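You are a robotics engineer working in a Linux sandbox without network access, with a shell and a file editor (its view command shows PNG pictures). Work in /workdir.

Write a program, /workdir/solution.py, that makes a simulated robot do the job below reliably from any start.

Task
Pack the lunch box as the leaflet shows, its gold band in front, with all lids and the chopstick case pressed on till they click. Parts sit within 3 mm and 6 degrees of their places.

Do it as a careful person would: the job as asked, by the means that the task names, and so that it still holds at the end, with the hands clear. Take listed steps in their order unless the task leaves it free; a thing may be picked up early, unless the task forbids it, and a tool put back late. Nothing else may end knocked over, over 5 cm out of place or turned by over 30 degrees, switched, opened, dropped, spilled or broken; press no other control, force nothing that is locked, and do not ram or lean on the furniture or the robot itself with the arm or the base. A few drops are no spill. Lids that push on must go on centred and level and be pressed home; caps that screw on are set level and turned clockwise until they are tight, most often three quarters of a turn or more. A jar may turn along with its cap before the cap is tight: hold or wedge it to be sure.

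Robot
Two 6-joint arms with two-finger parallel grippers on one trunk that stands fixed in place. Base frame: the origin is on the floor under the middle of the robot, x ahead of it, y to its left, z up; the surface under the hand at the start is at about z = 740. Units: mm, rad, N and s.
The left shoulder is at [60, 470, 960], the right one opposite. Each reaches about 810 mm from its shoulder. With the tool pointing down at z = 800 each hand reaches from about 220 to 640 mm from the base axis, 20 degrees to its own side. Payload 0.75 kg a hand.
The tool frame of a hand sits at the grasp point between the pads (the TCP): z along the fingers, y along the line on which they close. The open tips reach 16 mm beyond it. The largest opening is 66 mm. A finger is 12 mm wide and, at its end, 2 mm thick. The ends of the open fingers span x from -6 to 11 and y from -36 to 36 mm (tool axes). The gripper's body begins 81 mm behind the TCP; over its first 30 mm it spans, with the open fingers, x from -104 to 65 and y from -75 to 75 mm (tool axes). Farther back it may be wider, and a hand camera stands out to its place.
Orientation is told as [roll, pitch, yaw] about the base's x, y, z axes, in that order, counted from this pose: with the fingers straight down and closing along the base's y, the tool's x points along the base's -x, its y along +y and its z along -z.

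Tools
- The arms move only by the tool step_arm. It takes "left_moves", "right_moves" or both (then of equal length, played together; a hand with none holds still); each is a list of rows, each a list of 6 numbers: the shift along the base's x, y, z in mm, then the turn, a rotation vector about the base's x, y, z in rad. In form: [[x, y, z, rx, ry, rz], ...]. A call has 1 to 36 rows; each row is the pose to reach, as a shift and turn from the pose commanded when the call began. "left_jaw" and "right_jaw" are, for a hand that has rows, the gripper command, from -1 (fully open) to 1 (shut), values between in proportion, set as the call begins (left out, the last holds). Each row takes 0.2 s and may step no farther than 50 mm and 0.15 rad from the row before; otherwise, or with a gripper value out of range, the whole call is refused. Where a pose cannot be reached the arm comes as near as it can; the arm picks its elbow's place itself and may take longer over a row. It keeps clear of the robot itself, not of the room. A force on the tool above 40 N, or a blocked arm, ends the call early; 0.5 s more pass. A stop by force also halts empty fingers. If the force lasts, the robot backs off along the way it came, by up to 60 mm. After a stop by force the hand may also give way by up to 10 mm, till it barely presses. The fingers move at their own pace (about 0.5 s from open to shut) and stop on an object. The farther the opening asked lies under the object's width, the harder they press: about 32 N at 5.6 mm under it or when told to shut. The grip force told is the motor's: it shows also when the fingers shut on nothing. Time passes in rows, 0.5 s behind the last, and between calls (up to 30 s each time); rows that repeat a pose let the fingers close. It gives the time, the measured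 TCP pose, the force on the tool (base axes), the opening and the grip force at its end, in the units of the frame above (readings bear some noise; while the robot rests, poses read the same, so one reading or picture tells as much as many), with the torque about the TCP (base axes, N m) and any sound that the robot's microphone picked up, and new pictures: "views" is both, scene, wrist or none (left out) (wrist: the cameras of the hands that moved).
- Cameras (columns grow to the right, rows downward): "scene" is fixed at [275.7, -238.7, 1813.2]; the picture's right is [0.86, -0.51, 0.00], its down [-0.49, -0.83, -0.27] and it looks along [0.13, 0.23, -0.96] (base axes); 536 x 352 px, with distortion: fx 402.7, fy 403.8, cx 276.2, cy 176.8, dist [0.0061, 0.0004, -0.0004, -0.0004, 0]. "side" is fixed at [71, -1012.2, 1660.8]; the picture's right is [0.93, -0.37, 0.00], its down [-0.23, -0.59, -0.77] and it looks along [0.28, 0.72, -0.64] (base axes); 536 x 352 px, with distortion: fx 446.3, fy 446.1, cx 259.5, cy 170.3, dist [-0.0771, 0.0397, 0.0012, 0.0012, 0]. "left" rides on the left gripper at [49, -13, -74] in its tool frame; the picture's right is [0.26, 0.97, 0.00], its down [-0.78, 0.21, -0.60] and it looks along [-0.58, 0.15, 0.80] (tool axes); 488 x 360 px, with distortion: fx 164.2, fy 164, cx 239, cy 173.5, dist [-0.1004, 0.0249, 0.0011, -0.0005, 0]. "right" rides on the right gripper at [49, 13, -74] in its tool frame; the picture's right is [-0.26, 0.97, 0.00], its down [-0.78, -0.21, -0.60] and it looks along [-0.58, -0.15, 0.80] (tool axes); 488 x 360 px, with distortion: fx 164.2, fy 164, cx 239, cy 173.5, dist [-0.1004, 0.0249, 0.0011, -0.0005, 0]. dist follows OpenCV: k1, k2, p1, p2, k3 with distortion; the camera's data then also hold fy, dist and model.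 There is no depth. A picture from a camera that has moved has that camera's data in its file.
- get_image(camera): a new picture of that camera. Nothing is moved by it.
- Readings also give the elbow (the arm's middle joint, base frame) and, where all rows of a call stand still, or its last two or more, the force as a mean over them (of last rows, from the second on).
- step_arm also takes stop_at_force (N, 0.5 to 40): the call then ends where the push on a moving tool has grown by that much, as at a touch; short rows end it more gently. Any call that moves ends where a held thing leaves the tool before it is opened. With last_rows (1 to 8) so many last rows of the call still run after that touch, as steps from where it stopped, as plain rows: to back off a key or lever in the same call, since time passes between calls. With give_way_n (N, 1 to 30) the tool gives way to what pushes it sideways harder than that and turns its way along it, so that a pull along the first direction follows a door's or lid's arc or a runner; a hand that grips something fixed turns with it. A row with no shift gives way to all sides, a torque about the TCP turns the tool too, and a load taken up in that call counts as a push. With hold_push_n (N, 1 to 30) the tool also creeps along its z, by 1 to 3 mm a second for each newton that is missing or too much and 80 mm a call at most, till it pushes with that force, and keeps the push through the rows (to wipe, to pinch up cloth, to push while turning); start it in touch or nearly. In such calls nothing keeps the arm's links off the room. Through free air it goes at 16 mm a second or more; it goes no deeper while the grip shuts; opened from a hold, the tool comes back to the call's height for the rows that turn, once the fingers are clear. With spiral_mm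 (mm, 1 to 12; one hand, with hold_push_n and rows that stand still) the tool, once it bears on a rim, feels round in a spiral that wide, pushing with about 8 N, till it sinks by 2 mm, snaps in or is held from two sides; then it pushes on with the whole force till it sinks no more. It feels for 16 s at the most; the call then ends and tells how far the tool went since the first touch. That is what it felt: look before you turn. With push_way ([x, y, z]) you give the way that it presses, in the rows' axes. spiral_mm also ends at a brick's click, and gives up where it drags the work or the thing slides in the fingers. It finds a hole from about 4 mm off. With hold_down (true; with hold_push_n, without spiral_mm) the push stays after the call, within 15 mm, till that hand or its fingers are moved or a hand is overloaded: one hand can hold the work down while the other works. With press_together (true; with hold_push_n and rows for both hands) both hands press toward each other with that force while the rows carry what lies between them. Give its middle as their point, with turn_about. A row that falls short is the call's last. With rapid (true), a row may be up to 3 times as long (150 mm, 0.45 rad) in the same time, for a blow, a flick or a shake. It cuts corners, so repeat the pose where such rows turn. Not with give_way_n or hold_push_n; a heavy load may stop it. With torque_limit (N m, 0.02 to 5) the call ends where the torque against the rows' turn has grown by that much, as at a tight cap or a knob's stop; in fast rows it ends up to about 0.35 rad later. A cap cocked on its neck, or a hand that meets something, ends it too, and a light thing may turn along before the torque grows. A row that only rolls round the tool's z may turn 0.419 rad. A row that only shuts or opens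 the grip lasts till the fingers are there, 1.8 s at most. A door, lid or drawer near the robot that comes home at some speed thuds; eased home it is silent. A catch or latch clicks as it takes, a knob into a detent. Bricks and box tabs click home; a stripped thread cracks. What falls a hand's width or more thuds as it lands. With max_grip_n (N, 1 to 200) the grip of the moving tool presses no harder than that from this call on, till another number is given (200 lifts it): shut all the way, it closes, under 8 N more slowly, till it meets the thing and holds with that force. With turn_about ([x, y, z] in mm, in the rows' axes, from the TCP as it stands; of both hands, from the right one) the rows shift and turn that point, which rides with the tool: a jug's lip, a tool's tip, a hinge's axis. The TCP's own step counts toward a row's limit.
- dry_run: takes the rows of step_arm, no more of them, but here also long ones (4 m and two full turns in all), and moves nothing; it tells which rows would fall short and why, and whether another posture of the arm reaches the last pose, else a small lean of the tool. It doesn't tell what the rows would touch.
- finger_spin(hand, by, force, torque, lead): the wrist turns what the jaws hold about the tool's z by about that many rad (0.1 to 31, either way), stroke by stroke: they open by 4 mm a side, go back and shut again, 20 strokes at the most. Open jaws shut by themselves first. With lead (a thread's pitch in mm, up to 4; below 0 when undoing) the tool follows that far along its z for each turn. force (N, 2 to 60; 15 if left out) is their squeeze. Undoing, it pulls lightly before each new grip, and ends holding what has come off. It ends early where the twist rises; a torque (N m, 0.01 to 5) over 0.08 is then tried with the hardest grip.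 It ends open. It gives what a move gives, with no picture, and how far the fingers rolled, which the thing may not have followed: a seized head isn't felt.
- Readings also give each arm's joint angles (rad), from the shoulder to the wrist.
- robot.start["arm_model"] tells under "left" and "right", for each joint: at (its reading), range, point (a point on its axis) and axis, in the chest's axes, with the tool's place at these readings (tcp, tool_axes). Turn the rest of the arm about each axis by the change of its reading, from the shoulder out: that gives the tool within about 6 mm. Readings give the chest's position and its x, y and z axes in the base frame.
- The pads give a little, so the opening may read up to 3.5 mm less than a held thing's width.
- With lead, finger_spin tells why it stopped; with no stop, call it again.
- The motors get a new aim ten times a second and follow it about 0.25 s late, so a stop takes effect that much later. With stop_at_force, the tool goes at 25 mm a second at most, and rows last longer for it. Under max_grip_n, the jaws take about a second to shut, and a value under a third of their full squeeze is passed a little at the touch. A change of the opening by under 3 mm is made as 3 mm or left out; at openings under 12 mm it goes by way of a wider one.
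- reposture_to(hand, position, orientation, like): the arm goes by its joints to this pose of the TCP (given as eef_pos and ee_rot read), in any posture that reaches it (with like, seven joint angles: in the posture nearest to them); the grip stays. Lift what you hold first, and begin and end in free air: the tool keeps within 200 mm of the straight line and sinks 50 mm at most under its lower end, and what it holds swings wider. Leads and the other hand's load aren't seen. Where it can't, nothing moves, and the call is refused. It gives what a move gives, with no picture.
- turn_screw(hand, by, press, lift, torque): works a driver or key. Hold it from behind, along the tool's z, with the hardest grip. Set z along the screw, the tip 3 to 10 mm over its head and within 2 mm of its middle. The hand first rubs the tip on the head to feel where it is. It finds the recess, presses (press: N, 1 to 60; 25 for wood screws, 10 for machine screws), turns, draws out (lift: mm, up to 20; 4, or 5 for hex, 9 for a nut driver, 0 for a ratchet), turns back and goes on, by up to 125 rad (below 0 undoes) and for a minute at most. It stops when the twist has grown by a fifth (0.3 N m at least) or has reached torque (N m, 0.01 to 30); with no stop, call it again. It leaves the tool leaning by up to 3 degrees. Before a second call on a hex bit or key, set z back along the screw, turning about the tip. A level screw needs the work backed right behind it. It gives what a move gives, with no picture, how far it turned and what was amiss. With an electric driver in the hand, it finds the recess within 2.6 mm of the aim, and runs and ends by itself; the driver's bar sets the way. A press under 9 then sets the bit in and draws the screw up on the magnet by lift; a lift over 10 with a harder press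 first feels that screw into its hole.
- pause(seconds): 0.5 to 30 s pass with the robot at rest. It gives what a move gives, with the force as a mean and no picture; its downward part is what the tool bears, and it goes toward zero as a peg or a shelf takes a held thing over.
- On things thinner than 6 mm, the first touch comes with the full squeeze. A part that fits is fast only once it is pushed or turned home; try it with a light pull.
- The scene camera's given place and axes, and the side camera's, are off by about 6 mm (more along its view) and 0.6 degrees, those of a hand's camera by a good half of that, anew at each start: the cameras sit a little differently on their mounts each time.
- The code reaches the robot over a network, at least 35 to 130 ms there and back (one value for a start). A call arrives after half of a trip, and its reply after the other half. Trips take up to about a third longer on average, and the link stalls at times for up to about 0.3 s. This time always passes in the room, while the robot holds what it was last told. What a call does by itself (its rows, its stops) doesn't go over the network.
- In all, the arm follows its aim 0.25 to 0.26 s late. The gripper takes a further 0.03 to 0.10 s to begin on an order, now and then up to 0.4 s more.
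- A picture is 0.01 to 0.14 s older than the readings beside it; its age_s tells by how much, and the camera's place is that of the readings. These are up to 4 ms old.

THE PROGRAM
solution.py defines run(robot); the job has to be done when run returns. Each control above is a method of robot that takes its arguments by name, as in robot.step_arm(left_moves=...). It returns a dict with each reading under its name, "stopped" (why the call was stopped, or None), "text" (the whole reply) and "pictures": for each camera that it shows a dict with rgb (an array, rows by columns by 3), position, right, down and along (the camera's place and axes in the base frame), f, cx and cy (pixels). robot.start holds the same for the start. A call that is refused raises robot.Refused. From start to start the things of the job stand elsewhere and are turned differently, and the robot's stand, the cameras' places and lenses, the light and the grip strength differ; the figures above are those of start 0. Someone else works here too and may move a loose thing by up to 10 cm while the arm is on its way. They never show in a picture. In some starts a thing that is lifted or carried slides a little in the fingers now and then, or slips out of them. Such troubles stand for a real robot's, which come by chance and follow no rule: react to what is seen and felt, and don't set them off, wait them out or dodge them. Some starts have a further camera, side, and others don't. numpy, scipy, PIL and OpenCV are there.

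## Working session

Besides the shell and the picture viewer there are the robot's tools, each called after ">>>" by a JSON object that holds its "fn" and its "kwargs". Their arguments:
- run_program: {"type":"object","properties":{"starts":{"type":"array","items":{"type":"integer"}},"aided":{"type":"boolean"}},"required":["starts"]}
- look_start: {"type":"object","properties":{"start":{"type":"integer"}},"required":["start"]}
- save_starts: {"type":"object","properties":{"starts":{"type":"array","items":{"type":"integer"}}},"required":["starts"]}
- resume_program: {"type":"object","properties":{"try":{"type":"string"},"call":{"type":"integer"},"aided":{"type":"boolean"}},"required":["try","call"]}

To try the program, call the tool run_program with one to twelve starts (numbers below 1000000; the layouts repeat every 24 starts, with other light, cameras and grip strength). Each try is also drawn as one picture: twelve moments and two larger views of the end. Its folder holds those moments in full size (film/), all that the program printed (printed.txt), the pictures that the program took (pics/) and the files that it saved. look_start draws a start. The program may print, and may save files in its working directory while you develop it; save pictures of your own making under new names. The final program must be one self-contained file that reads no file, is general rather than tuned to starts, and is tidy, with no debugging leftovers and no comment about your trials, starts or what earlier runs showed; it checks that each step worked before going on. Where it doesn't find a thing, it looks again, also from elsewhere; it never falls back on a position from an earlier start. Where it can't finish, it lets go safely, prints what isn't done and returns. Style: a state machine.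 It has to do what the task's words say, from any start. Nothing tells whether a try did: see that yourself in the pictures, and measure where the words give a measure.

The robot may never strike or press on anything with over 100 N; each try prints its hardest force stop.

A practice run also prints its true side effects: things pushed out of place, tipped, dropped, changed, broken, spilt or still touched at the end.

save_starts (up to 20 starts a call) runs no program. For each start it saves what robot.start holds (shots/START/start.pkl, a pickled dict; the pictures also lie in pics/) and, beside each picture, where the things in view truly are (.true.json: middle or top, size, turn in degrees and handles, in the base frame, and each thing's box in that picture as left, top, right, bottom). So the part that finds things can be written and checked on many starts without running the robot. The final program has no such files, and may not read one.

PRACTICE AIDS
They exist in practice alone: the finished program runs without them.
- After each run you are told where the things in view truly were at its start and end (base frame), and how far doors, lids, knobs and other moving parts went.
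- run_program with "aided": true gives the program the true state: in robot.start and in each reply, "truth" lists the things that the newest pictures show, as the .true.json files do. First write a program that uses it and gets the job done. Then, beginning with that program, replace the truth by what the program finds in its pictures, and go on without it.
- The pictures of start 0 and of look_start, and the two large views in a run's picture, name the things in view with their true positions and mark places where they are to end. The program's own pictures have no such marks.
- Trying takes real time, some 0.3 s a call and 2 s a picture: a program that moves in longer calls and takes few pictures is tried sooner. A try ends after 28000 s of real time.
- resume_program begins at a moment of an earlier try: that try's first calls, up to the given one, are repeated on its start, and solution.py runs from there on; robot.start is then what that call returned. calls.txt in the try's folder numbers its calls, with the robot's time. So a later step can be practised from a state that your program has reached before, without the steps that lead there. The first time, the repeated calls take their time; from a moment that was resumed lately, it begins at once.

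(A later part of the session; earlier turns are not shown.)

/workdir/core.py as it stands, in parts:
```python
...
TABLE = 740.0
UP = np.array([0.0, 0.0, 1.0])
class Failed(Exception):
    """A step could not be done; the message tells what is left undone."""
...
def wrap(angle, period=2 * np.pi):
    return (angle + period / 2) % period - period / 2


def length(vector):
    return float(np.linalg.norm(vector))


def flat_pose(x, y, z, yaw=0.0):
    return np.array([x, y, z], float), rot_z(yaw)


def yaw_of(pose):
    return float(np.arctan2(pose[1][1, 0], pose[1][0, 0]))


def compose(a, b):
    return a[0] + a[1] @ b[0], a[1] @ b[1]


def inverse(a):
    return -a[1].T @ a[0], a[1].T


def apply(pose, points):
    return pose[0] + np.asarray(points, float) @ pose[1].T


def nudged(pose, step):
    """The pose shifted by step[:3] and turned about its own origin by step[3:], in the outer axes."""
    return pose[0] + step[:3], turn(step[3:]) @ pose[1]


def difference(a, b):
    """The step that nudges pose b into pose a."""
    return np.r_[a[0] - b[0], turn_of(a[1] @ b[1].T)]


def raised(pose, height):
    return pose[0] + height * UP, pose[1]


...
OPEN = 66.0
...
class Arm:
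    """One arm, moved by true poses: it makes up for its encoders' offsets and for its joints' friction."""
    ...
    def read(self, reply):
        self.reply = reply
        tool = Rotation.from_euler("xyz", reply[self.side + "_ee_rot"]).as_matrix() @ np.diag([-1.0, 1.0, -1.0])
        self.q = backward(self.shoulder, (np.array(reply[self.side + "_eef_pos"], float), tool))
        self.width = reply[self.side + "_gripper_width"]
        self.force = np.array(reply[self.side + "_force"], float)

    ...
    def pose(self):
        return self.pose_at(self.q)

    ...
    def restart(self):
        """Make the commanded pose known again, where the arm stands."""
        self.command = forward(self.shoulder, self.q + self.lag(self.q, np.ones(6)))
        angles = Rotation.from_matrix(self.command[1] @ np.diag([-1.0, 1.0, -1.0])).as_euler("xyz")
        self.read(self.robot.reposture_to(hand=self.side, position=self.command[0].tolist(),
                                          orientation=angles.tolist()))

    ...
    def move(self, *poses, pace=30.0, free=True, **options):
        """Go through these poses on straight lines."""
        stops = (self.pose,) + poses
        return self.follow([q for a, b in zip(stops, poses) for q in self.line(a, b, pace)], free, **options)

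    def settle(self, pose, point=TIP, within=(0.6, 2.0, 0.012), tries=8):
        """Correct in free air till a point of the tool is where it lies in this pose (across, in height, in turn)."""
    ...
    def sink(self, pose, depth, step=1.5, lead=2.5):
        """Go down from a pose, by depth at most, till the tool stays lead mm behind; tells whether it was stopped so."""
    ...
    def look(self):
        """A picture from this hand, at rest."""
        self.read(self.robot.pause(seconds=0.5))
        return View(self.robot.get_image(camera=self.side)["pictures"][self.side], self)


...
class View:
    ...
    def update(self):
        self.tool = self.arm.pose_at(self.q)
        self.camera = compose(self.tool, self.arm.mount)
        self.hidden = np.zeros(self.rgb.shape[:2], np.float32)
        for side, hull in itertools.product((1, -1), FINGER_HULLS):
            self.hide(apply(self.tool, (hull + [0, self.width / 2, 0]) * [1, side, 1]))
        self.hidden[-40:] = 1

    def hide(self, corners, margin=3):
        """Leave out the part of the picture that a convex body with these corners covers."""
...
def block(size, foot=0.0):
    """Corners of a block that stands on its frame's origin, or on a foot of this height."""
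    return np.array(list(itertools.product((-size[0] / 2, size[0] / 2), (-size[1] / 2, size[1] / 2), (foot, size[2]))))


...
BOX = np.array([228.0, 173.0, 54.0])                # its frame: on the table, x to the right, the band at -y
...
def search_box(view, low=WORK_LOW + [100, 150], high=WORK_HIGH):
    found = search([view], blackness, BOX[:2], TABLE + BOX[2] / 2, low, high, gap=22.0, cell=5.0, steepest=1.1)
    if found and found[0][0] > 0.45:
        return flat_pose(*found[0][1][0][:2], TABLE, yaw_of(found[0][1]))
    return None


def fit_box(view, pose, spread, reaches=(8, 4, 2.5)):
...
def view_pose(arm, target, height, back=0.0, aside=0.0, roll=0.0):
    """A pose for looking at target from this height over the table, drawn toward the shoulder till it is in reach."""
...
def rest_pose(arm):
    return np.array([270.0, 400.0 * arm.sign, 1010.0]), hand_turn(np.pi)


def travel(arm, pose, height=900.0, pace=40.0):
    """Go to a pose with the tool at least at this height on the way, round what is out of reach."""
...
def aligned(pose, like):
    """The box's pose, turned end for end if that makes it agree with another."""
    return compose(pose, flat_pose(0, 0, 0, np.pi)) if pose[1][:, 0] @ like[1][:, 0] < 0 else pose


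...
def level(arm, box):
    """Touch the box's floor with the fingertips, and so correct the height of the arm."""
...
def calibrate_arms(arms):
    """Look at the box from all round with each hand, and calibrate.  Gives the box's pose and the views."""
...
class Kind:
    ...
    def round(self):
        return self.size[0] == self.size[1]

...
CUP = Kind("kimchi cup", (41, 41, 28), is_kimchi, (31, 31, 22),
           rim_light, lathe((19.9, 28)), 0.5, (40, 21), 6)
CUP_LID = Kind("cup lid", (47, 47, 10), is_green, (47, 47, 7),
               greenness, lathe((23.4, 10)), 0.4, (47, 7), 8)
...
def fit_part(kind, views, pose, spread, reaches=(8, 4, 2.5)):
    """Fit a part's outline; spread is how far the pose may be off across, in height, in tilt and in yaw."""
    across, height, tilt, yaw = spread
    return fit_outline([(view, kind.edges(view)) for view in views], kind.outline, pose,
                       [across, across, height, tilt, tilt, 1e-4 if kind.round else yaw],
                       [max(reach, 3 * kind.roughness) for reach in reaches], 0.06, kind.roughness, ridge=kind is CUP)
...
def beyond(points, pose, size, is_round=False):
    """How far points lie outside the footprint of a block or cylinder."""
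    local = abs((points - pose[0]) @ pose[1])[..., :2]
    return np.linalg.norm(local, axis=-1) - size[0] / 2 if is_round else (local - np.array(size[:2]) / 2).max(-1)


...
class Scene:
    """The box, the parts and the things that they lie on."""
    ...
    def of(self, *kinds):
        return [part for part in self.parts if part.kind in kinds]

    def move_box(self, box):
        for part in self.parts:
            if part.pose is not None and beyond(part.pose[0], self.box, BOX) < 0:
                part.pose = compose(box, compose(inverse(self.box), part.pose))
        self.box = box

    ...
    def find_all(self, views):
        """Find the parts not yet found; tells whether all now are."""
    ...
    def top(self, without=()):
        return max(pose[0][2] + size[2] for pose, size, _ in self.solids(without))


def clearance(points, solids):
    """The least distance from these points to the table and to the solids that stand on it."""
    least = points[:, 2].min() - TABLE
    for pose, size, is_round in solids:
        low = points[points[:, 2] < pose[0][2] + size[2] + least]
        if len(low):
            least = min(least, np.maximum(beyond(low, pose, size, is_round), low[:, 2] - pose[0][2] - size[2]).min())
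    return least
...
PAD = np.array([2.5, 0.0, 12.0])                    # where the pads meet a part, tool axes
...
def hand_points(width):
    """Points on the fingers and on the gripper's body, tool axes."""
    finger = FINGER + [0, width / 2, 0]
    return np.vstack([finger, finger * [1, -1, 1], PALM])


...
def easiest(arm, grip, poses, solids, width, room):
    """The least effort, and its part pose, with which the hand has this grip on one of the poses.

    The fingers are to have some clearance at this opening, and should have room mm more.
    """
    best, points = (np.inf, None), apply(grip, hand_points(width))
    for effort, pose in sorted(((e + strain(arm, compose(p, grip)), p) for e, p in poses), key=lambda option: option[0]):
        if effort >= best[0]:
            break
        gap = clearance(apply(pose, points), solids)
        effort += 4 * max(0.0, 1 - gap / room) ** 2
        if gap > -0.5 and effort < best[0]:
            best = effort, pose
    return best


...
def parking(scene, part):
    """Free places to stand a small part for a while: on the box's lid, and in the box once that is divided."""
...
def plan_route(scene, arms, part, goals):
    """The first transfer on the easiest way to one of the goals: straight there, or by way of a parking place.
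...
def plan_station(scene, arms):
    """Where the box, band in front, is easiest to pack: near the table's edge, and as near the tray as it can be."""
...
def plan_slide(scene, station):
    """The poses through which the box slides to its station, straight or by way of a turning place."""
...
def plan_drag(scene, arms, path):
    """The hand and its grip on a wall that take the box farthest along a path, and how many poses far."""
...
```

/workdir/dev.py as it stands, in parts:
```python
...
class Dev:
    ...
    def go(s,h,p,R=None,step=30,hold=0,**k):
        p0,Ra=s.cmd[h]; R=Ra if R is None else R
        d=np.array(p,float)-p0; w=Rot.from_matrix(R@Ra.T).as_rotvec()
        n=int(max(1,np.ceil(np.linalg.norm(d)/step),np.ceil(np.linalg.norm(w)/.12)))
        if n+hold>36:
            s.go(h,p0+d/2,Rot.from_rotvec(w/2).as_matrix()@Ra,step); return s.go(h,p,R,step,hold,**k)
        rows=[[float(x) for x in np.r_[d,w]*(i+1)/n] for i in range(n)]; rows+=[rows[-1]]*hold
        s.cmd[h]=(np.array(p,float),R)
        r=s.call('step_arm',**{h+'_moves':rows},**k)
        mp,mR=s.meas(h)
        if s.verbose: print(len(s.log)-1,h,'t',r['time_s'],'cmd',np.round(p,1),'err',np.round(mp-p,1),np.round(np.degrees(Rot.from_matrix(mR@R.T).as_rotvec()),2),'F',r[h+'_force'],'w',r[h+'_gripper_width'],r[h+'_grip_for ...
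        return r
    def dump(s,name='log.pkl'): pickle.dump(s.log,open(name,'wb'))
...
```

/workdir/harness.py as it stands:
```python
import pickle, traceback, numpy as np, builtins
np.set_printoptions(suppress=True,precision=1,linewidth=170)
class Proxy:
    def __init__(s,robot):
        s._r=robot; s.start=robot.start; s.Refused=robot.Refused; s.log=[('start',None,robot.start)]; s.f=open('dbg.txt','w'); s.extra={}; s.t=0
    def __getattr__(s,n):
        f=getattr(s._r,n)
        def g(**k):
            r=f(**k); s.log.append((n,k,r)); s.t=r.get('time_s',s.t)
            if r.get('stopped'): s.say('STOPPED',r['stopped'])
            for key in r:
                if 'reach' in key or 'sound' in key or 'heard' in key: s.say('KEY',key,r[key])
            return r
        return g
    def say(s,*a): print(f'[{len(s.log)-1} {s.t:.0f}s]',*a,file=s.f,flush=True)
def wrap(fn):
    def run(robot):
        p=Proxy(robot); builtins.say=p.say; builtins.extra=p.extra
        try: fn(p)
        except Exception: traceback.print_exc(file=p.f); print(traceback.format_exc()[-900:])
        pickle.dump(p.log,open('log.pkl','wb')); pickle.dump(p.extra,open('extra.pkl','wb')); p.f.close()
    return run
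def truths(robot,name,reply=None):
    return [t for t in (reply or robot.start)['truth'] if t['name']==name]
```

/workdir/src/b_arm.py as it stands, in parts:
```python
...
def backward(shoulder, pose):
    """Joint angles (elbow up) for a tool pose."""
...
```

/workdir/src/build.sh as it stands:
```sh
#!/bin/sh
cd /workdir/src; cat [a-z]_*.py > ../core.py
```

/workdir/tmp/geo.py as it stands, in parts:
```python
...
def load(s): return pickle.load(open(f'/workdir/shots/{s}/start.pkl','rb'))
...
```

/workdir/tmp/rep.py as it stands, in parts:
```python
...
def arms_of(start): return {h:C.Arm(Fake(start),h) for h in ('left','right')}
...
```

```bash
cd /workdir; python3 - <<'E'
p='/workdir/src/f_scene.py'; s=open(p).read()
s=s.replace("if part.pose is not None and beyond(part.pose[0], self.box, BOX) < 0:","if part.pose is not None and part.pose[0][2] > TABLE + 2 and beyond(part.pose[0], self.box, BOX) < 0:")
open(p,'w').write(s)
p='/workdir/src/g_plan.py'; s=open(p).read()
s=s.replace("if gap > -0.5 and","if gap > -1.5 and")
open(p,'w').write(s)
E
cat > src/h_job.py <<'E'
# ---------------------------------------------------------------- the job

SURVEY = {"left": ((300, 80), (330, 290), (560, 250)), "right": ((300, -130), (300, -380), (540, -330))}


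def distance(a, b):
    return length((a[0] - b[0])[:2])


class Job:
    """The state machine: each state is a method that gives the next."""

    def __init__(self, robot):
        self.arms = [Arm(robot, "left"), Arm(robot, "right")]
        self.scene = self.station = None
        self.part = self.goals = self.plan = self.final = None      # the part in work, and what is to become of it
        self.slides = 0

    def run(self):
        state = self.survey
        while state is not None:
            say('STATE', state.__name__, self.part.kind.name if self.part else '') #dbg
            state = state()

    # ---- moving and looking

    def use(self, arm):
        """Get the other hand out of this one's way."""
        for other in self.arms:
            if other is not arm and distance(other.pose, rest_pose(other)) > 20:
                travel(other, rest_pose(other))

    def above(self, tool, grip=None, room=10.0):
        """A tool pose raised till the hand, and the part that it has by this grip, clear all that stands about."""
        lowest = apply(tool, hand_points(OPEN))[:, 2].min()
        if grip is not None:
            lowest = min(lowest, apply(compose(tool, inverse(grip)), block(self.part.kind.size))[:, 2].min())
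        return raised(tool, self.scene.top([self.part]) + room - lowest)

    def look_over(self, arm, point, height=300.0, roll=0.0):
        self.use(arm)
        travel(arm, view_pose(arm, point, height, back=30.0, roll=roll))
        return arm.look()

    def nearest_arm(self, point):
        return min(self.arms, key=lambda arm: length(point - arm.shoulder))

    def see_box(self, view, spread=4.0):
        """Follow the box in this view; tells whether it is seen about where it was."""
        fit = fit_box(view, self.scene.box, [spread, spread, 0.5, 0.002, 0.002, spread / 150])
        say('box', view.arm.side, difference(fit.pose, self.scene.box)[[0, 1, 2, 5]] * [1, 1, 1, 100], round(fit.support, 2), fit.count) #dbg
        if fit.support < 0.7 or fit.count < 25:
            return False
        self.scene.move_box(flat_pose(*fit.pose[0][:2], TABLE, yaw_of(fit.pose)))
        return True

    def find_box(self):
        """Look for the box from above, with one hand and then with the other."""
        for arm, roll in itertools.product(sorted(self.arms, key=lambda a: length(self.scene.box[0] - a.shoulder)), (0.0, 0.8)):
            view = self.look_over(arm, self.scene.box[0], 330.0, roll * arm.sign)
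            guess = search_box(view, self.scene.box[0][:2] - 300, self.scene.box[0][:2] + 300)
            if guess is not None:
                guess = fit_box(view, aligned(guess, self.scene.box), [15, 15, 1, 0.003, 0.003, 0.1], (16, 10, 6, 4, 2.5)).pose
                self.scene.move_box(flat_pose(*guess[0][:2], TABLE, yaw_of(guess)))
                if self.see_box(view):
                    return
        raise Failed("the lunch box is not found again")

    def see_part(self, view, spread=4.0):
        """Follow the part in work in this view; tells whether it is seen about where it was."""
        part = self.part
        fit = fit_part(part.kind, [view], part.pose, (spread, 0.5, 0.003, spread / 100))
        say('part', view.arm.side, difference(fit.pose, part.pose)[[0, 1, 2, 5]] * [1, 1, 1, 100], round(fit.support, 2), fit.count) #dbg
        if fit.support < 0.6 or fit.count < 15:
            return False
        part.pose = flat_pose(*fit.pose[0][:2], part.pose[0][2], yaw_of(fit.pose))
        return True

    def see_held(self, view):
        """Measure the grip on the part in work; tells whether the part is seen in the hand."""
        plan = self.plan
        expected = compose(view.tool, inverse(plan.grip))
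        fit = fit_part(self.part.kind, [view], expected, (3.0, 1.5, 0.02, 0.03), (12, 7, 4, 2.5))
        say('held', difference(fit.pose, expected) * [1, 1, 1, 100, 100, 100], round(fit.support, 2), fit.count, view.width) #dbg
        view.hide(apply(fit.pose, block(self.part.kind.size)))
        if fit.support < 0.5 or fit.count < 12:
            return False
        plan.grip = compose(inverse(fit.pose), view.tool)
        return True

    # ---- states

    def survey(self):
        for arm in self.arms:
            arm.restart()
            travel(arm, rest_pose(arm))
        box, views = calibrate_arms(self.arms)
        for arm in self.arms:
            level(arm, box)
        for view in views:
            view.update()
        extra['cal'] = [(a.offset, a.mount, a.base) for a in self.arms]; extra['box'] = box #dbg
        for roll in (0.0, 1.0, -1.0):
            views += [self.look_over(arm, np.r_[spot, TABLE], 340.0, roll) for arm in self.arms for spot in SURVEY[arm.side]]
            self.scene = Scene(box, views)
            extra['scene'] = self.scene #dbg
            if self.scene.find_all(views):
                self.station = plan_station(self.scene, self.arms)
                return self.clear_way
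        raise Failed("not all parts are found, so nothing is packed")

    def clear_way(self):
        """Park the cups and their lids that stand where the box has to go."""
        path = plan_slide(self.scene, self.station)
        for part in self.scene.of(CUP, CUP_LID):
            if part.pose[0][2] < TABLE + 2 and min(beyond(part.pose[0], box, BOX) for box in path) < 48:
                self.part, self.goals = part, lambda: parking(self.scene, self.part)
                return self.approach
        self.part = None
        return self.fetch_box

    def fetch_box(self):
        """Slide the box toward its station, held by a wall."""
        scene = self.scene
        self.slides += 1
        path = plan_slide(scene, self.station)
        arm, grip, count = plan_drag(scene, self.arms, path)
        if self.slides > 8 or arm is None:
            raise Failed("the box cannot be brought within reach")
        self.use(arm)
        arm.grip(30)
        before = scene.box
        travel(arm, raised(compose(scene.box, grip), 70))
        if not self.see_box(arm.look()):
            self.find_box()
            return self.clear_way
        if distance(scene.box, before) > 8:
            return self.clear_way
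        arm.move(raised(compose(scene.box, grip), 25))
        arm.move(compose(scene.box, grip), pace=10)
        arm.settle(compose(scene.box, grip), within=(1.5, 3.0, 0.03), tries=3)
        arm.grip(0, rows=5)
        say('wall', arm.width) #dbg
        if arm.width > 1.0:
            arm.move(*(compose(box, grip) for box in path[:count]), pace=14, free=False)
            scene.move_box(path[count - 1])
        arm.grip(20, rows=4)
        arm.move(raised(arm.pose, 50))
        arm.grip(OPEN)
        self.find_box()
        error = difference(scene.box, self.station)
        say('station error', error[:2], round(np.degrees(error[5]), 1)) #dbg
        if length(error[:2]) < 7 and abs(error[5]) < 0.06:
            self.station = None
            return self.next_step
        return self.clear_way

    def next_step(self):
        if self.station is not None:
            return self.clear_way
        self.part = next((part for part in self.scene.parts if not part.packed), None)
        if self.part is None:
            return self.finish
        self.goals = lambda: [compose(self.scene.box, self.part.place)]
        return self.approach

    def approach(self):
        """Plan how to take the part, and measure it from above that grip."""
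        part = self.part
        part.tries += 1
        if part.tries > 8:
            raise Failed(f"the {part.kind.name} does not get to its place")
        _, self.plan, self.final = plan_route(self.scene, self.arms, part, self.goals())
        plan, arm = self.plan, self.plan.arm
        if arm is None:
            raise Failed(f"no hand can bring the {part.kind.name} to its place")
        say('plan', arm.side, round(plan.effort, 1), apply(plan.grip, PAD), np.round(np.degrees(np.arccos(-plan.grip[1][2, 2]))), self.final) #dbg
        self.use(arm)
        arm.grip(OPEN, rows=1)
        before = part.pose
        seen = part.kind.round or self.see_part(self.look_over(arm, part.pose[0], 230.0))
        if seen:
            travel(arm, self.above(compose(plan.start, plan.grip), room=25.0))
            seen = self.see_part(arm.look(), 4.0 if part.kind.round else 1.5)
        if not seen:
            return self.search_part
        plan.start = compose(compose(part.pose, inverse(before)), plan.start)
        return self.take

    def search_part(self):
        raise Failed("lost")

    def take(self):
        part, plan, arm = self.part, self.plan, self.plan.arm
        kind, tool = part.kind, compose(plan.start, plan.grip)
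        solids = self.scene.solids([part])
        openings = [min(kind.pinch[0] + more, OPEN) for more in (20, 14, 9, 6)]
        arm.grip(next((w for w in openings if clearance(apply(tool, hand_points(w)), solids) > 3), kind.pinch[0] + 4))
        over = raised(tool, kind.size[2] - kind.pinch[1] + 10)
        arm.move(over, pace=20)
        arm.settle(over, within=(1.0, 3.0, 0.02), tries=4)
        arm.move(tool, pace=8)
        arm.settle(tool, within=(0.8, 1.2, 0.02), tries=3)
        say('at', difference(arm.pose, tool) * [1, 1, 1, 100, 100, 100]) #dbg
        arm.grip(0, kind.squeeze, rows=9)
        say('gripped', arm.width, arm.reply[arm.side + '_grip_force'], difference(arm.pose, tool) * [1, 1, 1, 100, 100, 100]) #dbg
        plan.grip = compose(inverse(plan.start), arm.pose)
        plan.grip[0][1] = 0 if kind.round else plan.grip[0][1]
        arm.move(raised(tool, 20), pace=8, free=False)
        arm.move(self.above(tool, plan.grip), pace=20)
        return self.carry

    def carry(self):
        """Bring the part over its goal, and measure both."""
        plan, arm, scene = self.plan, self.plan.arm, self.scene
        in_box = beyond(plan.goal[0], scene.box, BOX) < 0
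        goal = compose(inverse(scene.box), plan.goal)
        hover = self.above(compose(plan.goal, plan.grip), plan.grip, 45.0)
        travel(arm, hover, hover[0][2], pace=25)
        view = arm.look()
        self.see_held(view)
        if in_box:
            self.see_box(view)
            plan.goal = compose(scene.box, goal)
        return self.set_down

    def set_down(self):
        part, plan, arm, scene = self.part, self.plan, self.plan.arm, self.scene
        in_box = beyond(plan.goal[0], scene.box, BOX) < 0
        goal = compose(inverse(scene.box), plan.goal)
        arm.move(self.above(compose(plan.goal, plan.grip), plan.grip, 4.0), pace=15)
        view = arm.look()
        self.see_held(view)
        if in_box:
            self.see_box(view, 1.0)
            plan.goal = compose(scene.box, goal)
        tool = compose(plan.goal, plan.grip)
        foot = inverse(plan.grip)[0]
        over = self.above(tool, plan.grip, 3.0)
        arm.settle(over, foot, (0.6, 2.0, 0.008))
        say('over', difference(compose(arm.pose, inverse(plan.grip)), compose(over, inverse(plan.grip))) * [1, 1, 1, 100, 100, 100]) #dbg
        if not part.kind.round: #dbg
            other = self.arms[1 - self.arms.index(arm)] #dbg
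            travel(other, view_pose(other, scene.box[0] + 50 * UP, 220, back=200)); other.look() #dbg
        if part.kind.round and part.kind is not CUP_LID or not in_box:
            arm.move(raised(tool, 6), pace=6)
            arm.settle(raised(tool, 5), foot, (0.7, 2.0, 0.02), tries=3)
            arm.move(raised(tool, 0.5), pace=3)
        else:
            arm.sink(over, over[0][2] - tool[0][2] + 4, step=3.0, lead=4.0)
        say('down', difference(compose(arm.pose, inverse(plan.grip)), plan.goal) * [1, 1, 1, 100, 100, 100], arm.force) #dbg
        if not part.kind.round: other.look(); travel(other, rest_pose(other)) #dbg
        part.pose = plan.goal
        arm.grip(arm.width + (5 if in_box and part.kind.round else 12), rows=4)
        arm.move(raised(tool, 25), pace=8, free=False)
        arm.move(self.above(tool, room=25.0), pace=20)
        arm.grip(OPEN)
        return self.inspect

    def inspect(self):
        part, arm = self.part, self.plan.arm
        view = arm.look()
        in_box = beyond(part.pose[0], self.scene.box, BOX) < 0
        if in_box:
            self.see_box(view, 2.0)
        self.see_part(view)
        if self.final and self.station is None:
            say('PLACED', part.kind.name, difference(compose(inverse(self.scene.box), part.pose), part.place)[:2]) #dbg
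            part.packed = True
            if part.kind is CUP: raise Failed('stop') #dbg
        return self.next_step

    def finish(self):
        for arm in self.arms:
            travel(arm, rest_pose(arm))


def run(robot):
    try:
        Job(robot).run()
    except Failed as failure:
        print(f"Not done: {failure}.")
E
cat > solution.py <<'E'
import sys; sys.path.insert(0,'/workdir')
import core, harness
run=harness.wrap(core.run)
E
python3 - <<'E'
p='/workdir/harness.py'; s=open(p).read()
s=s.replace("pickle.dump(p.log,","p.extra.pop('scene',None); pickle.dump(p.log,")
open(p,'w').write(s)
E
sh src/build.sh; cd tmp; python3 sim.py 0 3 5 6 13 23
```

```text
0 edge 318 station [398.5 -12. ] 0 room 29 r4/15 r2/10 r3/0 r3/0 | drag r22/22[ 28 -84] | l6/10s20t4 l3/5s20 l4/5 l2/0 l2/0> r4/5 l13/20 l2/0 l2/0 r1/0 r1/0 r2/0 r3/0 r2/5 r2/5 13s
3 edge 199 station [298.  30.] 0 room 15 r5/20 r2/10 r2/0 r3/0 | drag l21/21[-28  84] | l1/0s20 l1/0s20 l3/0 l2/0 l4/5 l2/0 l3/0 l3/0 r1/0 r1/0 r3/0 r3/0 r1/5 r2/0 8s
5 edge 228 station [ 308.5 -126. ] 0 room 16 r0/0 r3/0 | drag r14/14[28 84] | l5/15s35 NONE l11/15 l4/5 r9/15 l2/0> r4/0 r3/0 l2/0 r1/0 r1/5 r3/0 r3/0 r0/0 r1/0 8s
6 edge 330 station [410.81 -69.  ] 0 room 14 r3/15 r1/5 r2/0 | drag r20/20[ 28 -84] | l41/15s80t16 l12/20s50t4 l15/20 l5/10 l2/0> r4/5 l2/0> r4/5 l4/5 l2/0 r0/0 r0/0 r2/0 r2/0 r1/0 r1/0 16s
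13 edge 198 station [298.  30.] 0 room 16 r3/15 r1/5 r2/0 r3/0 | drag l20/20[-28  84] | l1/0s20 l1/0s20 l2/0 l2/0 l4/5 l2/0 l3/0 l3/0 r1/0 r1/0 r3/0 r3/0 r1/5 r2/0 8s
23 edge 330 station [410.84 -24.  ] 0 room 13 r3/15 r1/5 r2/0 r2/0 | drag l46/46[-55  84] | l5/15s50 l3/10s30 l6/10 l3/0 l2/0> r4/5 l2/0> r5/5 l2/0 l2/0 r1/0 r0/0 r2/0 r3/0 r1/5 r2/5 16s
```

>>> {"fn": "run_program", "kwargs": {"starts": [7]}}

```text
start 7: the program ran to its end; ended at 435 s after 285 calls; force stops 0; side effects: lb long is still touched; picture: runs/014_start7/film.png
truly, at the start (base frame, mm): lunch box middle [462.0, -33.0, 767.0], turned -92.0 degrees; long divider middle [529.0, 234.0, 767.0], turned -95.0 degrees; short divider middle [481.0, 238.0, 767.0], turned -95.0 degrees; small croquette middle [306.0, 300.0, 757.0], turned -99.0 degrees; small croquette middle [385.0, 287.0, 757.0], turned -99.0 degrees; chicken bite middle [295.0, 232.0, 760.0], turned -99.0 degrees; chicken bite middle [374.0, 219.0, 760.0], turned -99.0 degrees; rice roll slice middle [284.0, 166.0, 755.0], turned -99.0 degrees; rice roll slice middle [363.0, 153.0, 755.0], turned -99.0 degrees; kimchi cup middle [259.0, -22.0, 754.0], turned -60.0 degrees; kimchi cup middle [297.0, 53.0, 754.0], turned 122.0 degrees; cup lid middle [254.0, -103.0, 745.0], turned -56.0 degrees; cup lid middle [330.0, -170.0, 745.0], turned -173.0 degrees; lunch box lid middle [465.0, -289.0, 757.0], turned -90.0 degrees; chopstick case middle [286.0, -327.0, 749.0], turned -75.0 degrees; steel food tray middle [335.0, 226.0, 745.0], turned -99.0 degrees
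truly, at the end (base frame, mm): lunch box middle [295.0, -16.0, 767.0], turned -96.0 degrees; long divider middle [296.0, -17.0, 815.0], turned -96.0 degrees; short divider middle [482.0, 238.0, 767.0], turned -94.0 degrees; small croquette middle [306.0, 300.0, 757.0], turned -99.0 degrees; small croquette middle [385.0, 287.0, 757.0], turned -99.0 degrees; chicken bite middle [295.0, 232.0, 760.0], turned -99.0 degrees; chicken bite middle [374.0, 219.0, 760.0], turned -99.0 degrees; rice roll slice middle [284.0, 166.0, 755.0], turned -99.0 degrees; rice roll slice middle [363.0, 153.0, 755.0], turned -99.0 degrees; kimchi cup middle [408.0, -318.0, 765.0], turned -45.0 degrees; kimchi cup middle [410.0, -260.0, 765.0], turned 78.0 degrees; cup lid middle [525.0, -375.0, 756.0], turned -57.0 degrees; cup lid middle [411.0, -202.0, 756.0], turned -159.0 degrees; lunch box lid middle [465.0, -289.0, 757.0], turned -90.0 degrees; chopstick case middle [286.0, -327.0, 749.0], turned -75.0 degrees; steel food tray middle [335.0, 226.0, 745.0], turned -99.0 degrees
truly, parts that move: pizza box lid flap turns from 90 (shut) to 0 (open) degrees: 0 at the start, 0 to 0 on the way, 0 at the end
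Traceback (most recent call last):
  File "/workdir/harness.py", line 19, in run
    try: fn(p)
         ~~^^^
  File "/workdir/core.py", line 1485, in run
    Job(robot).run()
    ~~~~~~~~~~~~~~^^
  File "/workdir/core.py", line 1228, in run
    state = state()
  File "/workdir/core.py", line 1449, in set_down
    travel(other, view_pose(other, scene.box[0] + 50 * UP, 220, back=200)); other.look() #dbg
    ~~~~~~^^^^^^^^^^^^^^^^^^^^^^^^^^^^^^^^^^^^^^^^^^^^^^^^^^^^^^^^^^^^^^^^
  File "/workdir/core.py", line 643, in travel
    start, end = (raised(p, max(height - p[0][2], 0.0)) for p in (here, pose))
    ^^^^^^^^^^
  File "/workdir/core.py", line 643, in <genexpr>
    start, end = (raised(p, max(height - p[0][2], 0.0)) for p in (here, pose))
                                         ~^^^
TypeError: 'NoneType' object is not subscriptable
```

```bash
cd /workdir; wc -l src/*.py; grep -v -e ' cand ' -e sink runs/014_start7/dbg.txt | cut -c1-150 | head -110
```

```text
   92 src/a_base.py
  193 src/b_arm.py
  262 src/c_view.py
  191 src/d_box.py
  137 src/e_parts.py
  137 src/f_scene.py
  193 src/g_plan.py
  282 src/h_job.py
 1487 total
[0 0s] STATE survey 
[74 128s] level left 8.87 0.0
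[83 144s] level right 1.91 0.0
[124 212s] station [298. -24. 740.] 0.0 [1.2 1.4 2.2 2.  8.9 3.  3.  3.3]
[124 212s] station [300.6 -15.  740. ] -6.000000000000001 [1.3 1.3 2.3 2.  7.6 2.9 2.8 2.8]
[124 212s] station [303.2 -15.  740. ] -12.000000000000002 [1.3 1.2 2.3 2.1 8.4 3.1 3.2 2.8]
[124 212s] station [305.9 -24.  740. ] -18.0 [ 1.4  1.2  2.5  2.2 11.5  5.1  3.5  2.7]
[124 212s] station [308.5 -33.  740. ] -24.000000000000004 [ 1.5  1.2  3.   2.3 16.5  6.9  3.5  2.7]
[124 212s] STATE clear_way 
[124 212s] STATE approach kimchi cup
[124 212s] plan right 0.7 [ 0.  0. 21.] 0.0 True
[128 230s] part right [ 1.9  0.8  0.3 -0. ] 0.98 47
[128 230s] STATE take kimchi cup
[134 236s] at [ 2.4  3.1  2.5  0.3 -0.2 -0.1]
[135 240s] gripped 39.7 8.3 [ 3.3  4.3  2.4  0.6 -0.6 -0.1]
[137 242s] STATE carry kimchi cup
[140 247s] held [ 0.2  0.3  1.1 -0.3 -0.6 -0. ] 0.52 17 39.7
[140 247s] STATE set_down kimchi cup
[143 250s] held [ 0.  -0.2 -0.6 -0.4  0.2 -0. ] 0.82 28 39.7
[143 250s] over [ 0.4  0.1  1.2 -0.5 -0.1  0.6]
[147 254s] down [-1.2 -0.8 -0.5 -0.3  0.7 -0.1] [0.7 1.2 2.6]
[151 260s] STATE inspect kimchi cup
[153 261s] part right [-2.  -0.2 -0.4 -0. ] 1.0 49
[153 261s] STATE next_step kimchi cup
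[153 261s] STATE clear_way kimchi cup
[153 261s] STATE approach kimchi cup
[153 261s] plan right 0.8 [ 0.  0. 21.] 5.0 True
[157 267s] part right [ 2.3  2.3 -0.1 -0. ] 1.0 48
[157 267s] STATE take kimchi cup
[167 277s] at [-0.3 -0.3 -0.7  0.  -0.2  0. ]
[168 281s] gripped 38.1 8.3 [-2.5 -2.5 -6.  -1.3  0.8  0.1]
[170 284s] STATE carry kimchi cup
[173 289s] held [-0.5  0.3  0.5  0.4 -0.1  0. ] 0.41 12 38.3
[173 289s] STATE set_down kimchi cup
[176 291s] held [-0.8  0.3  0.6  0.6 -0.3  0. ] 0.52 15 38.3
[178 293s] over [-0.3 -0.1 -1.1 -0.3 -0.  -0.2]
[180 296s] down [-0.1 -0.5  0.   0.2  0.2  0.3] [1.6 0.7 2.6]
[184 301s] STATE inspect kimchi cup
[186 303s] part right [ 0.2 -0.6 -0.2  0. ] 1.0 48
[186 303s] STATE next_step kimchi cup
[186 303s] STATE clear_way kimchi cup
[186 303s] STATE approach cup lid
[186 303s] plan right 2.3 [0. 0. 7.] 0.0 True
[190 308s] part right [ 0.3  0.1 -0.3  0. ] 1.0 58
[190 308s] STATE take cup lid
[193 312s] at [ 0.4  0.3  0.4 -0.3 -0.2 -0.2]
[194 315s] gripped 46.2 8.9 [-0.3  0.4 -0.6  0.  -0.1  0.1]
[196 318s] STATE carry cup lid
[199 321s] held [-1.5  0.   0.5  0.1 -3.2  0. ] 0.76 32 46.2
[199 321s] STATE set_down cup lid
[202 323s] held [ 0.4  0.  -0.6  0.5 -2.3  0. ] 0.81 34 46.2
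[203 324s] over [ 0.3 -0.2  1.9  0.6 -0.7  0.2]
[206 328s] down [ 1.   0.7  0.7  0.2 -0.3  0.1] [-7.4 -5.6  3.2]
[210 334s] STATE inspect cup lid
[212 335s] part right [ 1.9  0.9 -0.7  0. ] 0.98 57
[212 335s] STATE next_step cup lid
[212 335s] STATE clear_way cup lid
[212 335s] STATE approach cup lid
[212 335s] plan right 2.7 [0. 0. 7.] 0.0 True
[216 341s] part right [ 0.3  0.6 -0.2  0. ] 1.0 58
[216 341s] STATE take cup lid
[219 345s] at [ 0.1 -0.3 -0.7  0.1 -0.  -0.2]
[220 348s] gripped 46.4 9.1 [ 0.3 -0.  -1.1  0.4 -0.2 -0.3]
[222 350s] STATE carry cup lid
[225 356s] held [-0.9  0.8 -0.  -2.3 -2.2  0. ] 0.74 31 46.4
[225 356s] STATE set_down cup lid
[228 358s] held [ 0.2 -0.1 -0.4 -2.  -1.6  0. ] 0.76 32 46.4
[233 362s] over [-0.1  0.4 -0.1 -0.1 -0.   0.2]
[236 366s] down [ 1.3  0.4  0.5  0.1 -0.6 -0.5] [-9.3 -1.4  3.2]
[240 372s] STATE inspect cup lid
[242 373s] part right [ 3.  -0.9 -0.8 -0. ] 1.0 58
[242 373s] STATE next_step cup lid
[242 373s] STATE clear_way cup lid
[242 373s] STATE fetch_box 
[246 381s] box right [ 0.3  0.1 -1.   0. ] 0.9 57
[249 385s] wall 3.5
[256 397s] box right [-0.   0.3 -1.2 -0.1] 0.75 95
[256 397s] station error [ 2.1 -1. ] -0.2
[256 397s] STATE next_step 
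[256 397s] STATE approach long divider
[256 397s] plan left 1.3 [20.  0. 35.] 0.0 True
[261 405s] part left [-0.3  0.2 -0.1 -0.3] 0.81 148
[264 410s] part left [-0.9  0.2 -0.1  0.5] 0.6 94
[264 410s] STATE take long divider
[269 416s] at [ 0.6  0.1 -0.9 -0.3 -0.2  0.1]
[270 419s] gripped 2.4 33.0 [ 1.9 -0.3  0.7 -0.3 -0.7  0.1]
[272 421s] STATE carry long divider
[275 426s] held [ 1.6 -0.2  0.   0.1  0.1  0.4] 0.97 39 2.4
[275 426s] box left [-1.9 -3.9  1.4 -0.4] 0.79 54
[275 426s] STATE set_down long divider
[278 429s] held [ 0.1 -0.  -0.   0.3 -0.1  0.1] 0.97 39 2.4
[278 429s] box left [ 0.2 -0.4  1.6  0.1] 0.75 36
[285 434s] over [ 0.5  0.1 -1.9 -0.   0.  -0.1]
Traceback (most recent call last):
  File "/workdir/harness.py", line 19, in run
    try: fn(p)
         ~~^^^
  File "/workdir/core.py", line 1485, in run
    Job(robot).run()
    ~~~~~~~~~~~~~~^^
  File "/workdir/core.py", line 1228, in run
    state = state()
  File "/workdir/core.py", line 1449, in set_down
    travel(other, view_pose(other, scene.box[0] + 50 * UP, 220, back=200)); other.look() #dbg
    ~~~~~~^^^^^^^^^^^^^^^^^^^^^^^^^^^^^^^^^^^^^^^^^^^^^^^^^^^^^^^^^^^^^^^^
  File "/workdir/core.py", line 643, in travel
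    start, end = (raised(p, max(height - p[0][2], 0.0)) for p in (here, pose))
    ^^^^^^^^^^
  File "/workdir/core.py", line 643, in <genexpr>
    start, end = (raised(p, max(height - p[0][2], 0.0)) for p in (here, pose))
```

```bash
cd /workdir; grep -e sink runs/014_start7/dbg.txt | cut -c1-100; cd tmp; cat > jl.py <<'E'
"joint log: python jl.py run side first last"
from rep import *
run,side,a,b=sys.argv[1],sys.argv[2],int(sys.argv[3]),int(sys.argv[4])
L=pickle.load(open(f'../runs/{run}/log.pkl','rb')); arm=arms_of(L[0][2])[side]; cmd=arm.command; pq=arm.q; pc=pq
np.set_printoptions(precision=1,formatter={'float':lambda x:f'{x:6.1f}'})
for i,(n,k,r) in enumerate(L[:b+1]):
    if n=='reposture_to' and k['hand']==side: cmd=(np.array(k['position']),C.Rotation.from_euler('xyz',k['orientation']).as_matrix()@np.diag([-1.,1,-1]))
    if n=='step_arm' and side+'_moves' in k: cmd=C.nudged(cmd,np.array(k[side+'_moves'][-1]))
    if side+'_eef_pos' in r:
        arm.read(r); c=C.backward(arm.shoulder,cmd)
        if i>=a: print(i,n[:5],len((k or {}).get(side+'_moves',[])),'dc',((c-pc)*1e3).clip(-999,999),'dq',((arm.q-pq)*1e3).clip(-999,999),'lag',(c-arm.q)*1e3,np.array(r[side+'_eef_pos'])[2:])
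        pq=arm.q; pc=c
E
python3 jl.py 014_start7 right 129 135; python3 jl.py 014_start7 right 158 168; python3 jl.py 014_start7 left 69 74
```

```text
[73 127s]   sink 1.5 -4.3 [ 3.6 -4.8 -5.6] 
[74 128s]   sink 3.0 4.0 [ 14.6 -17.   -4.6] 
[79 141s]   sink 1.5 0.2 [-9.5 -7.5  2.9] 
[80 141s]   sink 3.0 -1.1 [1.  1.4 1.7] 
[81 142s]   sink 4.5 -1.0 [0.4 0.3 2.2] 
[82 143s]   sink 6.0 0.4 [-3.6 -2.4  2.6] 
[83 144s]   sink 7.5 1.5 [ 9.7 10.2  7.1] 
129 step_ 3 dc [   0.0    0.0    0.0    0.0    0.0    0.0] dq [  -2.4    3.7   -0.2    4.9    0.9    0.3] lag [  -0.9   -8.0   -4.9   -1.6    0.7    0.2] [ 832.2]
130 step_ 3 dc [  -9.7   79.8   18.8   -5.3 -100.6  -10.2] dq [  -7.9   75.9   17.6   -4.6 -101.8   -8.3] lag [  -2.7   -4.1   -3.7   -2.3    1.9   -1.7] [ 790.4]
131 step_ 2 dc [   4.2   32.0    0.0    0.0  -34.4    5.4] dq [  -0.1   33.3   -1.6   -0.8  -28.1   -0.7] lag [   1.6   -5.4   -2.1   -1.5   -4.4    4.4] [ 774.5]
132 step_ 1 dc [   0.5   -0.0  -24.4    6.4   14.9    0.5] dq [   0.4    2.5   -8.8    5.1    6.2    2.0] lag [   1.6   -7.9  -17.7   -0.2    4.3    2.8] [ 775.5]
133 step_ 1 dc [  -0.0   -0.0   18.9   -5.5    4.4   -0.0] dq [  -0.5   -0.2    5.8   -0.8    2.1   -0.4] lag [   2.1   -7.7   -4.6   -4.9    6.7    3.2] [ 774.2]
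134 step_ 1 dc [   0.2    0.0  -20.3   -1.0  -10.9    0.0] dq [  -0.1    0.1  -13.8   -3.6   -0.2    0.6] lag [   2.3   -7.8  -11.1   -2.4   -4.0    2.5] [ 777.5]
135 step_ 9 dc [   0.0    0.0   -0.0    0.0    0.0    0.0] dq [   0.4    1.4   -2.5   -3.5   -4.0    2.3] lag [   1.9   -9.2   -8.6    1.1   -0.0    0.3] [ 777.4]
158 step_ 3 dc [   0.0   -0.0    0.0   -0.0    0.0    0.0] dq [  -0.6   -0.3    1.9    0.2   -1.5   -1.7] lag [  -0.3   -3.8   -8.2   -2.4    0.8    5.0] [ 835.1]
159 step_ 3 dc [  -8.0   75.1   -5.0   -0.0  -87.2    0.4] dq [  -7.3   72.4    2.4   -0.6  -87.0    0.2] lag [  -1.0   -1.2  -15.6   -1.8    0.5    5.1] [ 794.3]
160 step_ 1 dc [   4.6   -0.0   18.8    0.0    8.0    0.4] dq [   0.4    4.4    6.1   -1.8    2.5    1.4] lag [   3.2   -5.6   -3.0    0.0    6.0    4.2] [ 789.9]
161 step_ 1 dc [   1.0    0.0  -20.1    6.7    4.2    0.8] dq [  -0.5    0.8   -2.6    6.4    5.6   -0.8] lag [   4.8   -6.4  -20.5    0.2    4.6    5.7] [ 790.2]
162 step_ 1 dc [   0.8    0.0   -3.5   -5.9    0.0   -0.1] dq [   0.2    1.5   -5.5   -2.6   -5.2    2.9] lag [   5.3   -7.9  -18.5   -3.1    9.8    2.8] [ 791.0]
163 step_ 1 dc [   1.1   -0.0   -3.0   -1.2    4.1    0.0] dq [   2.3   -1.0    2.0   -2.3    3.9    3.5] lag [   4.1   -6.9  -23.4   -2.0   10.0   -0.8] [ 790.9]
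164 step_ 2 dc [   0.0   28.5   28.5    0.0  -47.7   -6.0] dq [  -0.1   26.0   12.4    0.6  -35.9   -7.6] lag [   4.2   -4.4   -7.4   -2.6   -1.8    0.9] [ 772.9]
165 step_ 1 dc [   0.0  -36.7  -15.4    0.0   -2.3    5.7] dq [  -0.1    1.9   -6.9   -0.4   -3.1    1.8] lag [   4.3  -42.9  -15.8   -2.2   -1.0    4.7] [ 773.9]
166 step_ 1 dc [   0.0   -0.2    0.0    0.0   13.3    0.8] dq [   1.5   -4.3   -2.0   -2.6    9.1    4.2] lag [   2.8  -38.8  -13.9    0.4    3.1    1.3] [ 776.8]
167 step_ 1 dc [   0.0   37.5   10.6    4.4   -7.3   -4.3] dq [  -0.2   -1.0    9.9    0.3  -10.9   -1.0] lag [   3.0   -0.3  -13.2    4.5    6.7   -2.0] [ 774.6]
168 step_ 9 dc [   0.0    0.0    0.0    0.0   -0.0   -0.0] dq [   0.7    9.8   -1.5    3.8    7.7   -1.4] lag [   2.3  -10.1  -11.7    0.7   -1.0   -0.6] [ 769.4]
70 step_ 0 dc [   0.0    0.0    0.0    0.0    0.0    0.0] dq [   0.0    0.0    0.0    0.0    0.0    0.0] lag [  -1.3   -5.1   -8.2    1.3    0.2   -4.2] [1008.8]
71 step_ 3 dc [   0.0    0.0    0.0   -0.0    0.0    0.0] dq [   0.7   -0.7   -0.2    0.0    0.9    0.7] lag [  -2.0   -4.4   -8.0    1.3   -0.7   -4.9] [1009.0]
72 step_ 28 dc [-538.6  999.0 -999.0  -24.2  -62.0  299.1] dq [-540.2  999.0 -999.0  -23.0  -53.0  297.7] lag [  -0.5   -9.5    1.6    0.1   -9.7   -3.5] [ 767.3]
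73 step_ 1 dc [   4.2  -30.7    0.8    6.5   -5.8   -0.0] dq [   3.6    1.2    8.9   -0.0  -13.1   -0.0] lag [   0.2  -41.4   -6.5    6.5   -2.4   -3.5] [ 764.0]
74 step_ 1 dc [  -3.4    2.4  -24.0   -0.0    0.0   -0.0] dq [   1.0   -4.4  -14.4    3.8   -8.1    0.4] lag [  -4.3  -34.5  -16.1    2.8    5.6   -3.9] [ 770.7]
```

```bash
cd /workdir/tmp; cat > sysid.py <<'E'
from rep import *
def table(run,side):
    L=pickle.load(open(f'../runs/{run}/log.pkl','rb')); arm=arms_of(L[0][2])[side]; cmd=arm.command; R=[]; pq=arm.q; pc=pq; t0=0
    for i,(n,k,r) in enumerate(L):
        rows=[]
        if n=='reposture_to' and k['hand']==side: cmd=(np.array(k['position']),C.Rotation.from_euler('xyz',k['orientation']).as_matrix()@np.diag([-1.,1,-1]))
        if n=='step_arm' and side+'_moves' in k: rows=[C.backward(arm.shoulder,C.nudged(cmd,np.array(x))) for x in k[side+'_moves']]; cmd=C.nudged(cmd,np.array(k[side+'_moves'][-1]))
        if side+'_eef_pos' in r:
            arm.read(r); c=C.backward(arm.shoulder,cmd)
            R.append(dict(i=i,n=n,rows=len(rows),c=c,q=arm.q,dc=c-pc,dq=arm.q-pq,last=(c-([pc]+rows)[-2]) if rows else 0*c,t=r['time_s'],dt=r['time_s']-t0,stop=r['stopped'],pos=np.array(r[side+'_eef_pos']),w=arm.width))
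            pq=arm.q; pc=c; t0=r['time_s']
    return R
if __name__=='__main__':
  np.set_printoptions(precision=1,formatter={'float':lambda x:f'{x:6.1f}'})
  for run in ('011_start0','011_start9','012_start3','014_start7'):
    for side in('left','right'):
        R=table(run,side); print(run,side)
        for sg in(1,-1):
            m=[[ (r['c']-r['q'])[j]*1e3 for r in R if r['rows'] and not r['stop'] and sg*r['last'][j]>.004 and sg*r['dc'][j]>.04 and r['pos'][2]>765] for j in range(6)]
            print('  ',sg,np.array([np.mean(x) if x else 0 for x in m]),np.array([np.std(x) if x else 0 for x in m]),[len(x) for x in m])
        P=np.array([b['dq'] for a,b in zip(R,R[1:]) if b['n']=='pause' and a['rows']]); print('   pause rms',np.sqrt((P**2).mean(0))*1e3)
        P=np.array([b['dq'] for b in R if b['rows'] and abs(b['dc']).max()<1e-4 and not b['stop']])
        if len(P): print('   still rms',np.sqrt((P**2).mean(0))*1e3,len(P))
E
python3 sysid.py
```

```text
011_start0 left
   1 [   0.6   -3.8   -0.2    5.5    5.4    3.9] [   3.1    7.1    3.3    4.2    7.1    3.4] [10, 9, 11, 3, 9, 10]
   -1 [  -0.9  -24.3  -24.2   -4.7   -4.6   -3.9] [   1.9    9.4   11.8    3.5    3.0    3.2] [7, 8, 8, 5, 9, 5]
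   pause rms [   0.7    2.2    4.1    2.8    2.8    1.3]
011_start0 right
   1 [   0.7   -5.1   -0.3    9.1   -0.1    3.7] [   1.6    5.2    5.7    1.9    6.7    3.6] [5, 8, 11, 3, 9, 6]
   -1 [  -3.3  -26.2  -19.7   -5.1   -5.8   -4.1] [   2.8   14.4   10.3    2.7    2.6    3.3] [7, 8, 5, 5, 7, 7]
   pause rms [   0.4    2.9    4.4    2.4    2.3    2.4]
011_start9 left
   1 [   3.7   -4.7    0.1    5.1    5.1    4.7] [   5.6    3.6    5.5    2.2    5.2    4.0] [9, 8, 12, 4, 9, 8]
   -1 [  -2.9  -25.7  -18.8   -6.5   -2.0   -5.3] [   3.2   10.0    7.2    3.8    4.0    3.2] [8, 9, 9, 6, 7, 6]
   pause rms [   0.6    2.3    4.6    2.3    2.3    2.2]
011_start9 right
   1 [   0.2   -6.1   -0.2    5.1    2.2    4.1] [   2.1    4.2    4.5    3.3    5.9    4.4] [6, 9, 11, 3, 10, 6]
   -1 [  -2.7  -23.3  -15.8   -5.7   -3.1   -2.2] [   4.5   11.1    8.5    1.6    3.0    4.0] [8, 9, 7, 5, 7, 8]
   pause rms [   0.6    2.0    3.7    1.7    2.4    1.5]
012_start3 left
   1 [   2.1   -5.3   -1.0    3.0    1.5    2.9] [   2.2    5.0    6.0    7.0    4.2    4.4] [8, 12, 9, 9, 9, 11]
   -1 [  -0.7  -27.9  -18.5   -6.5   -4.4   -2.5] [   2.1   11.3    7.3    3.8    3.9    4.4] [8, 9, 6, 10, 13, 10]
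   pause rms [   0.4    2.4    4.8    2.2    2.8    2.6]
012_start3 right
   1 [  -0.1   -1.9   -0.3    8.8    8.3    4.2] [   1.7    8.9    3.1    4.7   10.5    5.2] [4, 13, 10, 7, 8, 12]
   -1 [  -2.6  -26.9  -27.3   -5.3   -3.7   -6.1] [   2.3    9.1   25.4    4.7    3.8    3.5] [6, 7, 5, 12, 13, 10]
   pause rms [   0.5    3.7    6.7    3.2    5.1    2.6]
   still rms [   0.3    2.6    0.7    3.8    1.5    7.9] 1
014_start7 left
   1 [   0.0   -6.8   -1.1    0.0    0.4    0.0] [   0.0    2.7    3.4    0.0    2.1    0.0] [0, 2, 2, 0, 2, 0]
   -1 [   0.0  -39.6    0.0    0.0   -6.1    0.0] [   0.0    0.0    0.0    0.0    3.3    0.0] [0, 1, 0, 0, 5, 0]
   pause rms [   0.2    1.1    2.1    0.6    1.6    1.2]
   still rms [   0.5    1.3    2.1    0.9    0.8    1.4] 5
014_start7 right
   1 [   9.3   -4.1   -0.8    3.0    4.9   11.9] [   0.0    1.9    2.4    5.5    3.1    0.0] [1, 18, 6, 2, 17, 1]
   -1 [   0.0  -33.8  -15.8  -12.5   -3.6    1.9] [   0.0    4.3    0.0    0.0    3.8    1.6] [0, 18, 1, 1, 19, 2]
   pause rms [   0.7    1.2    2.4    0.9    2.3    1.1]
   still rms [   1.8    3.1    3.3    2.7    3.7    3.6] 26
```

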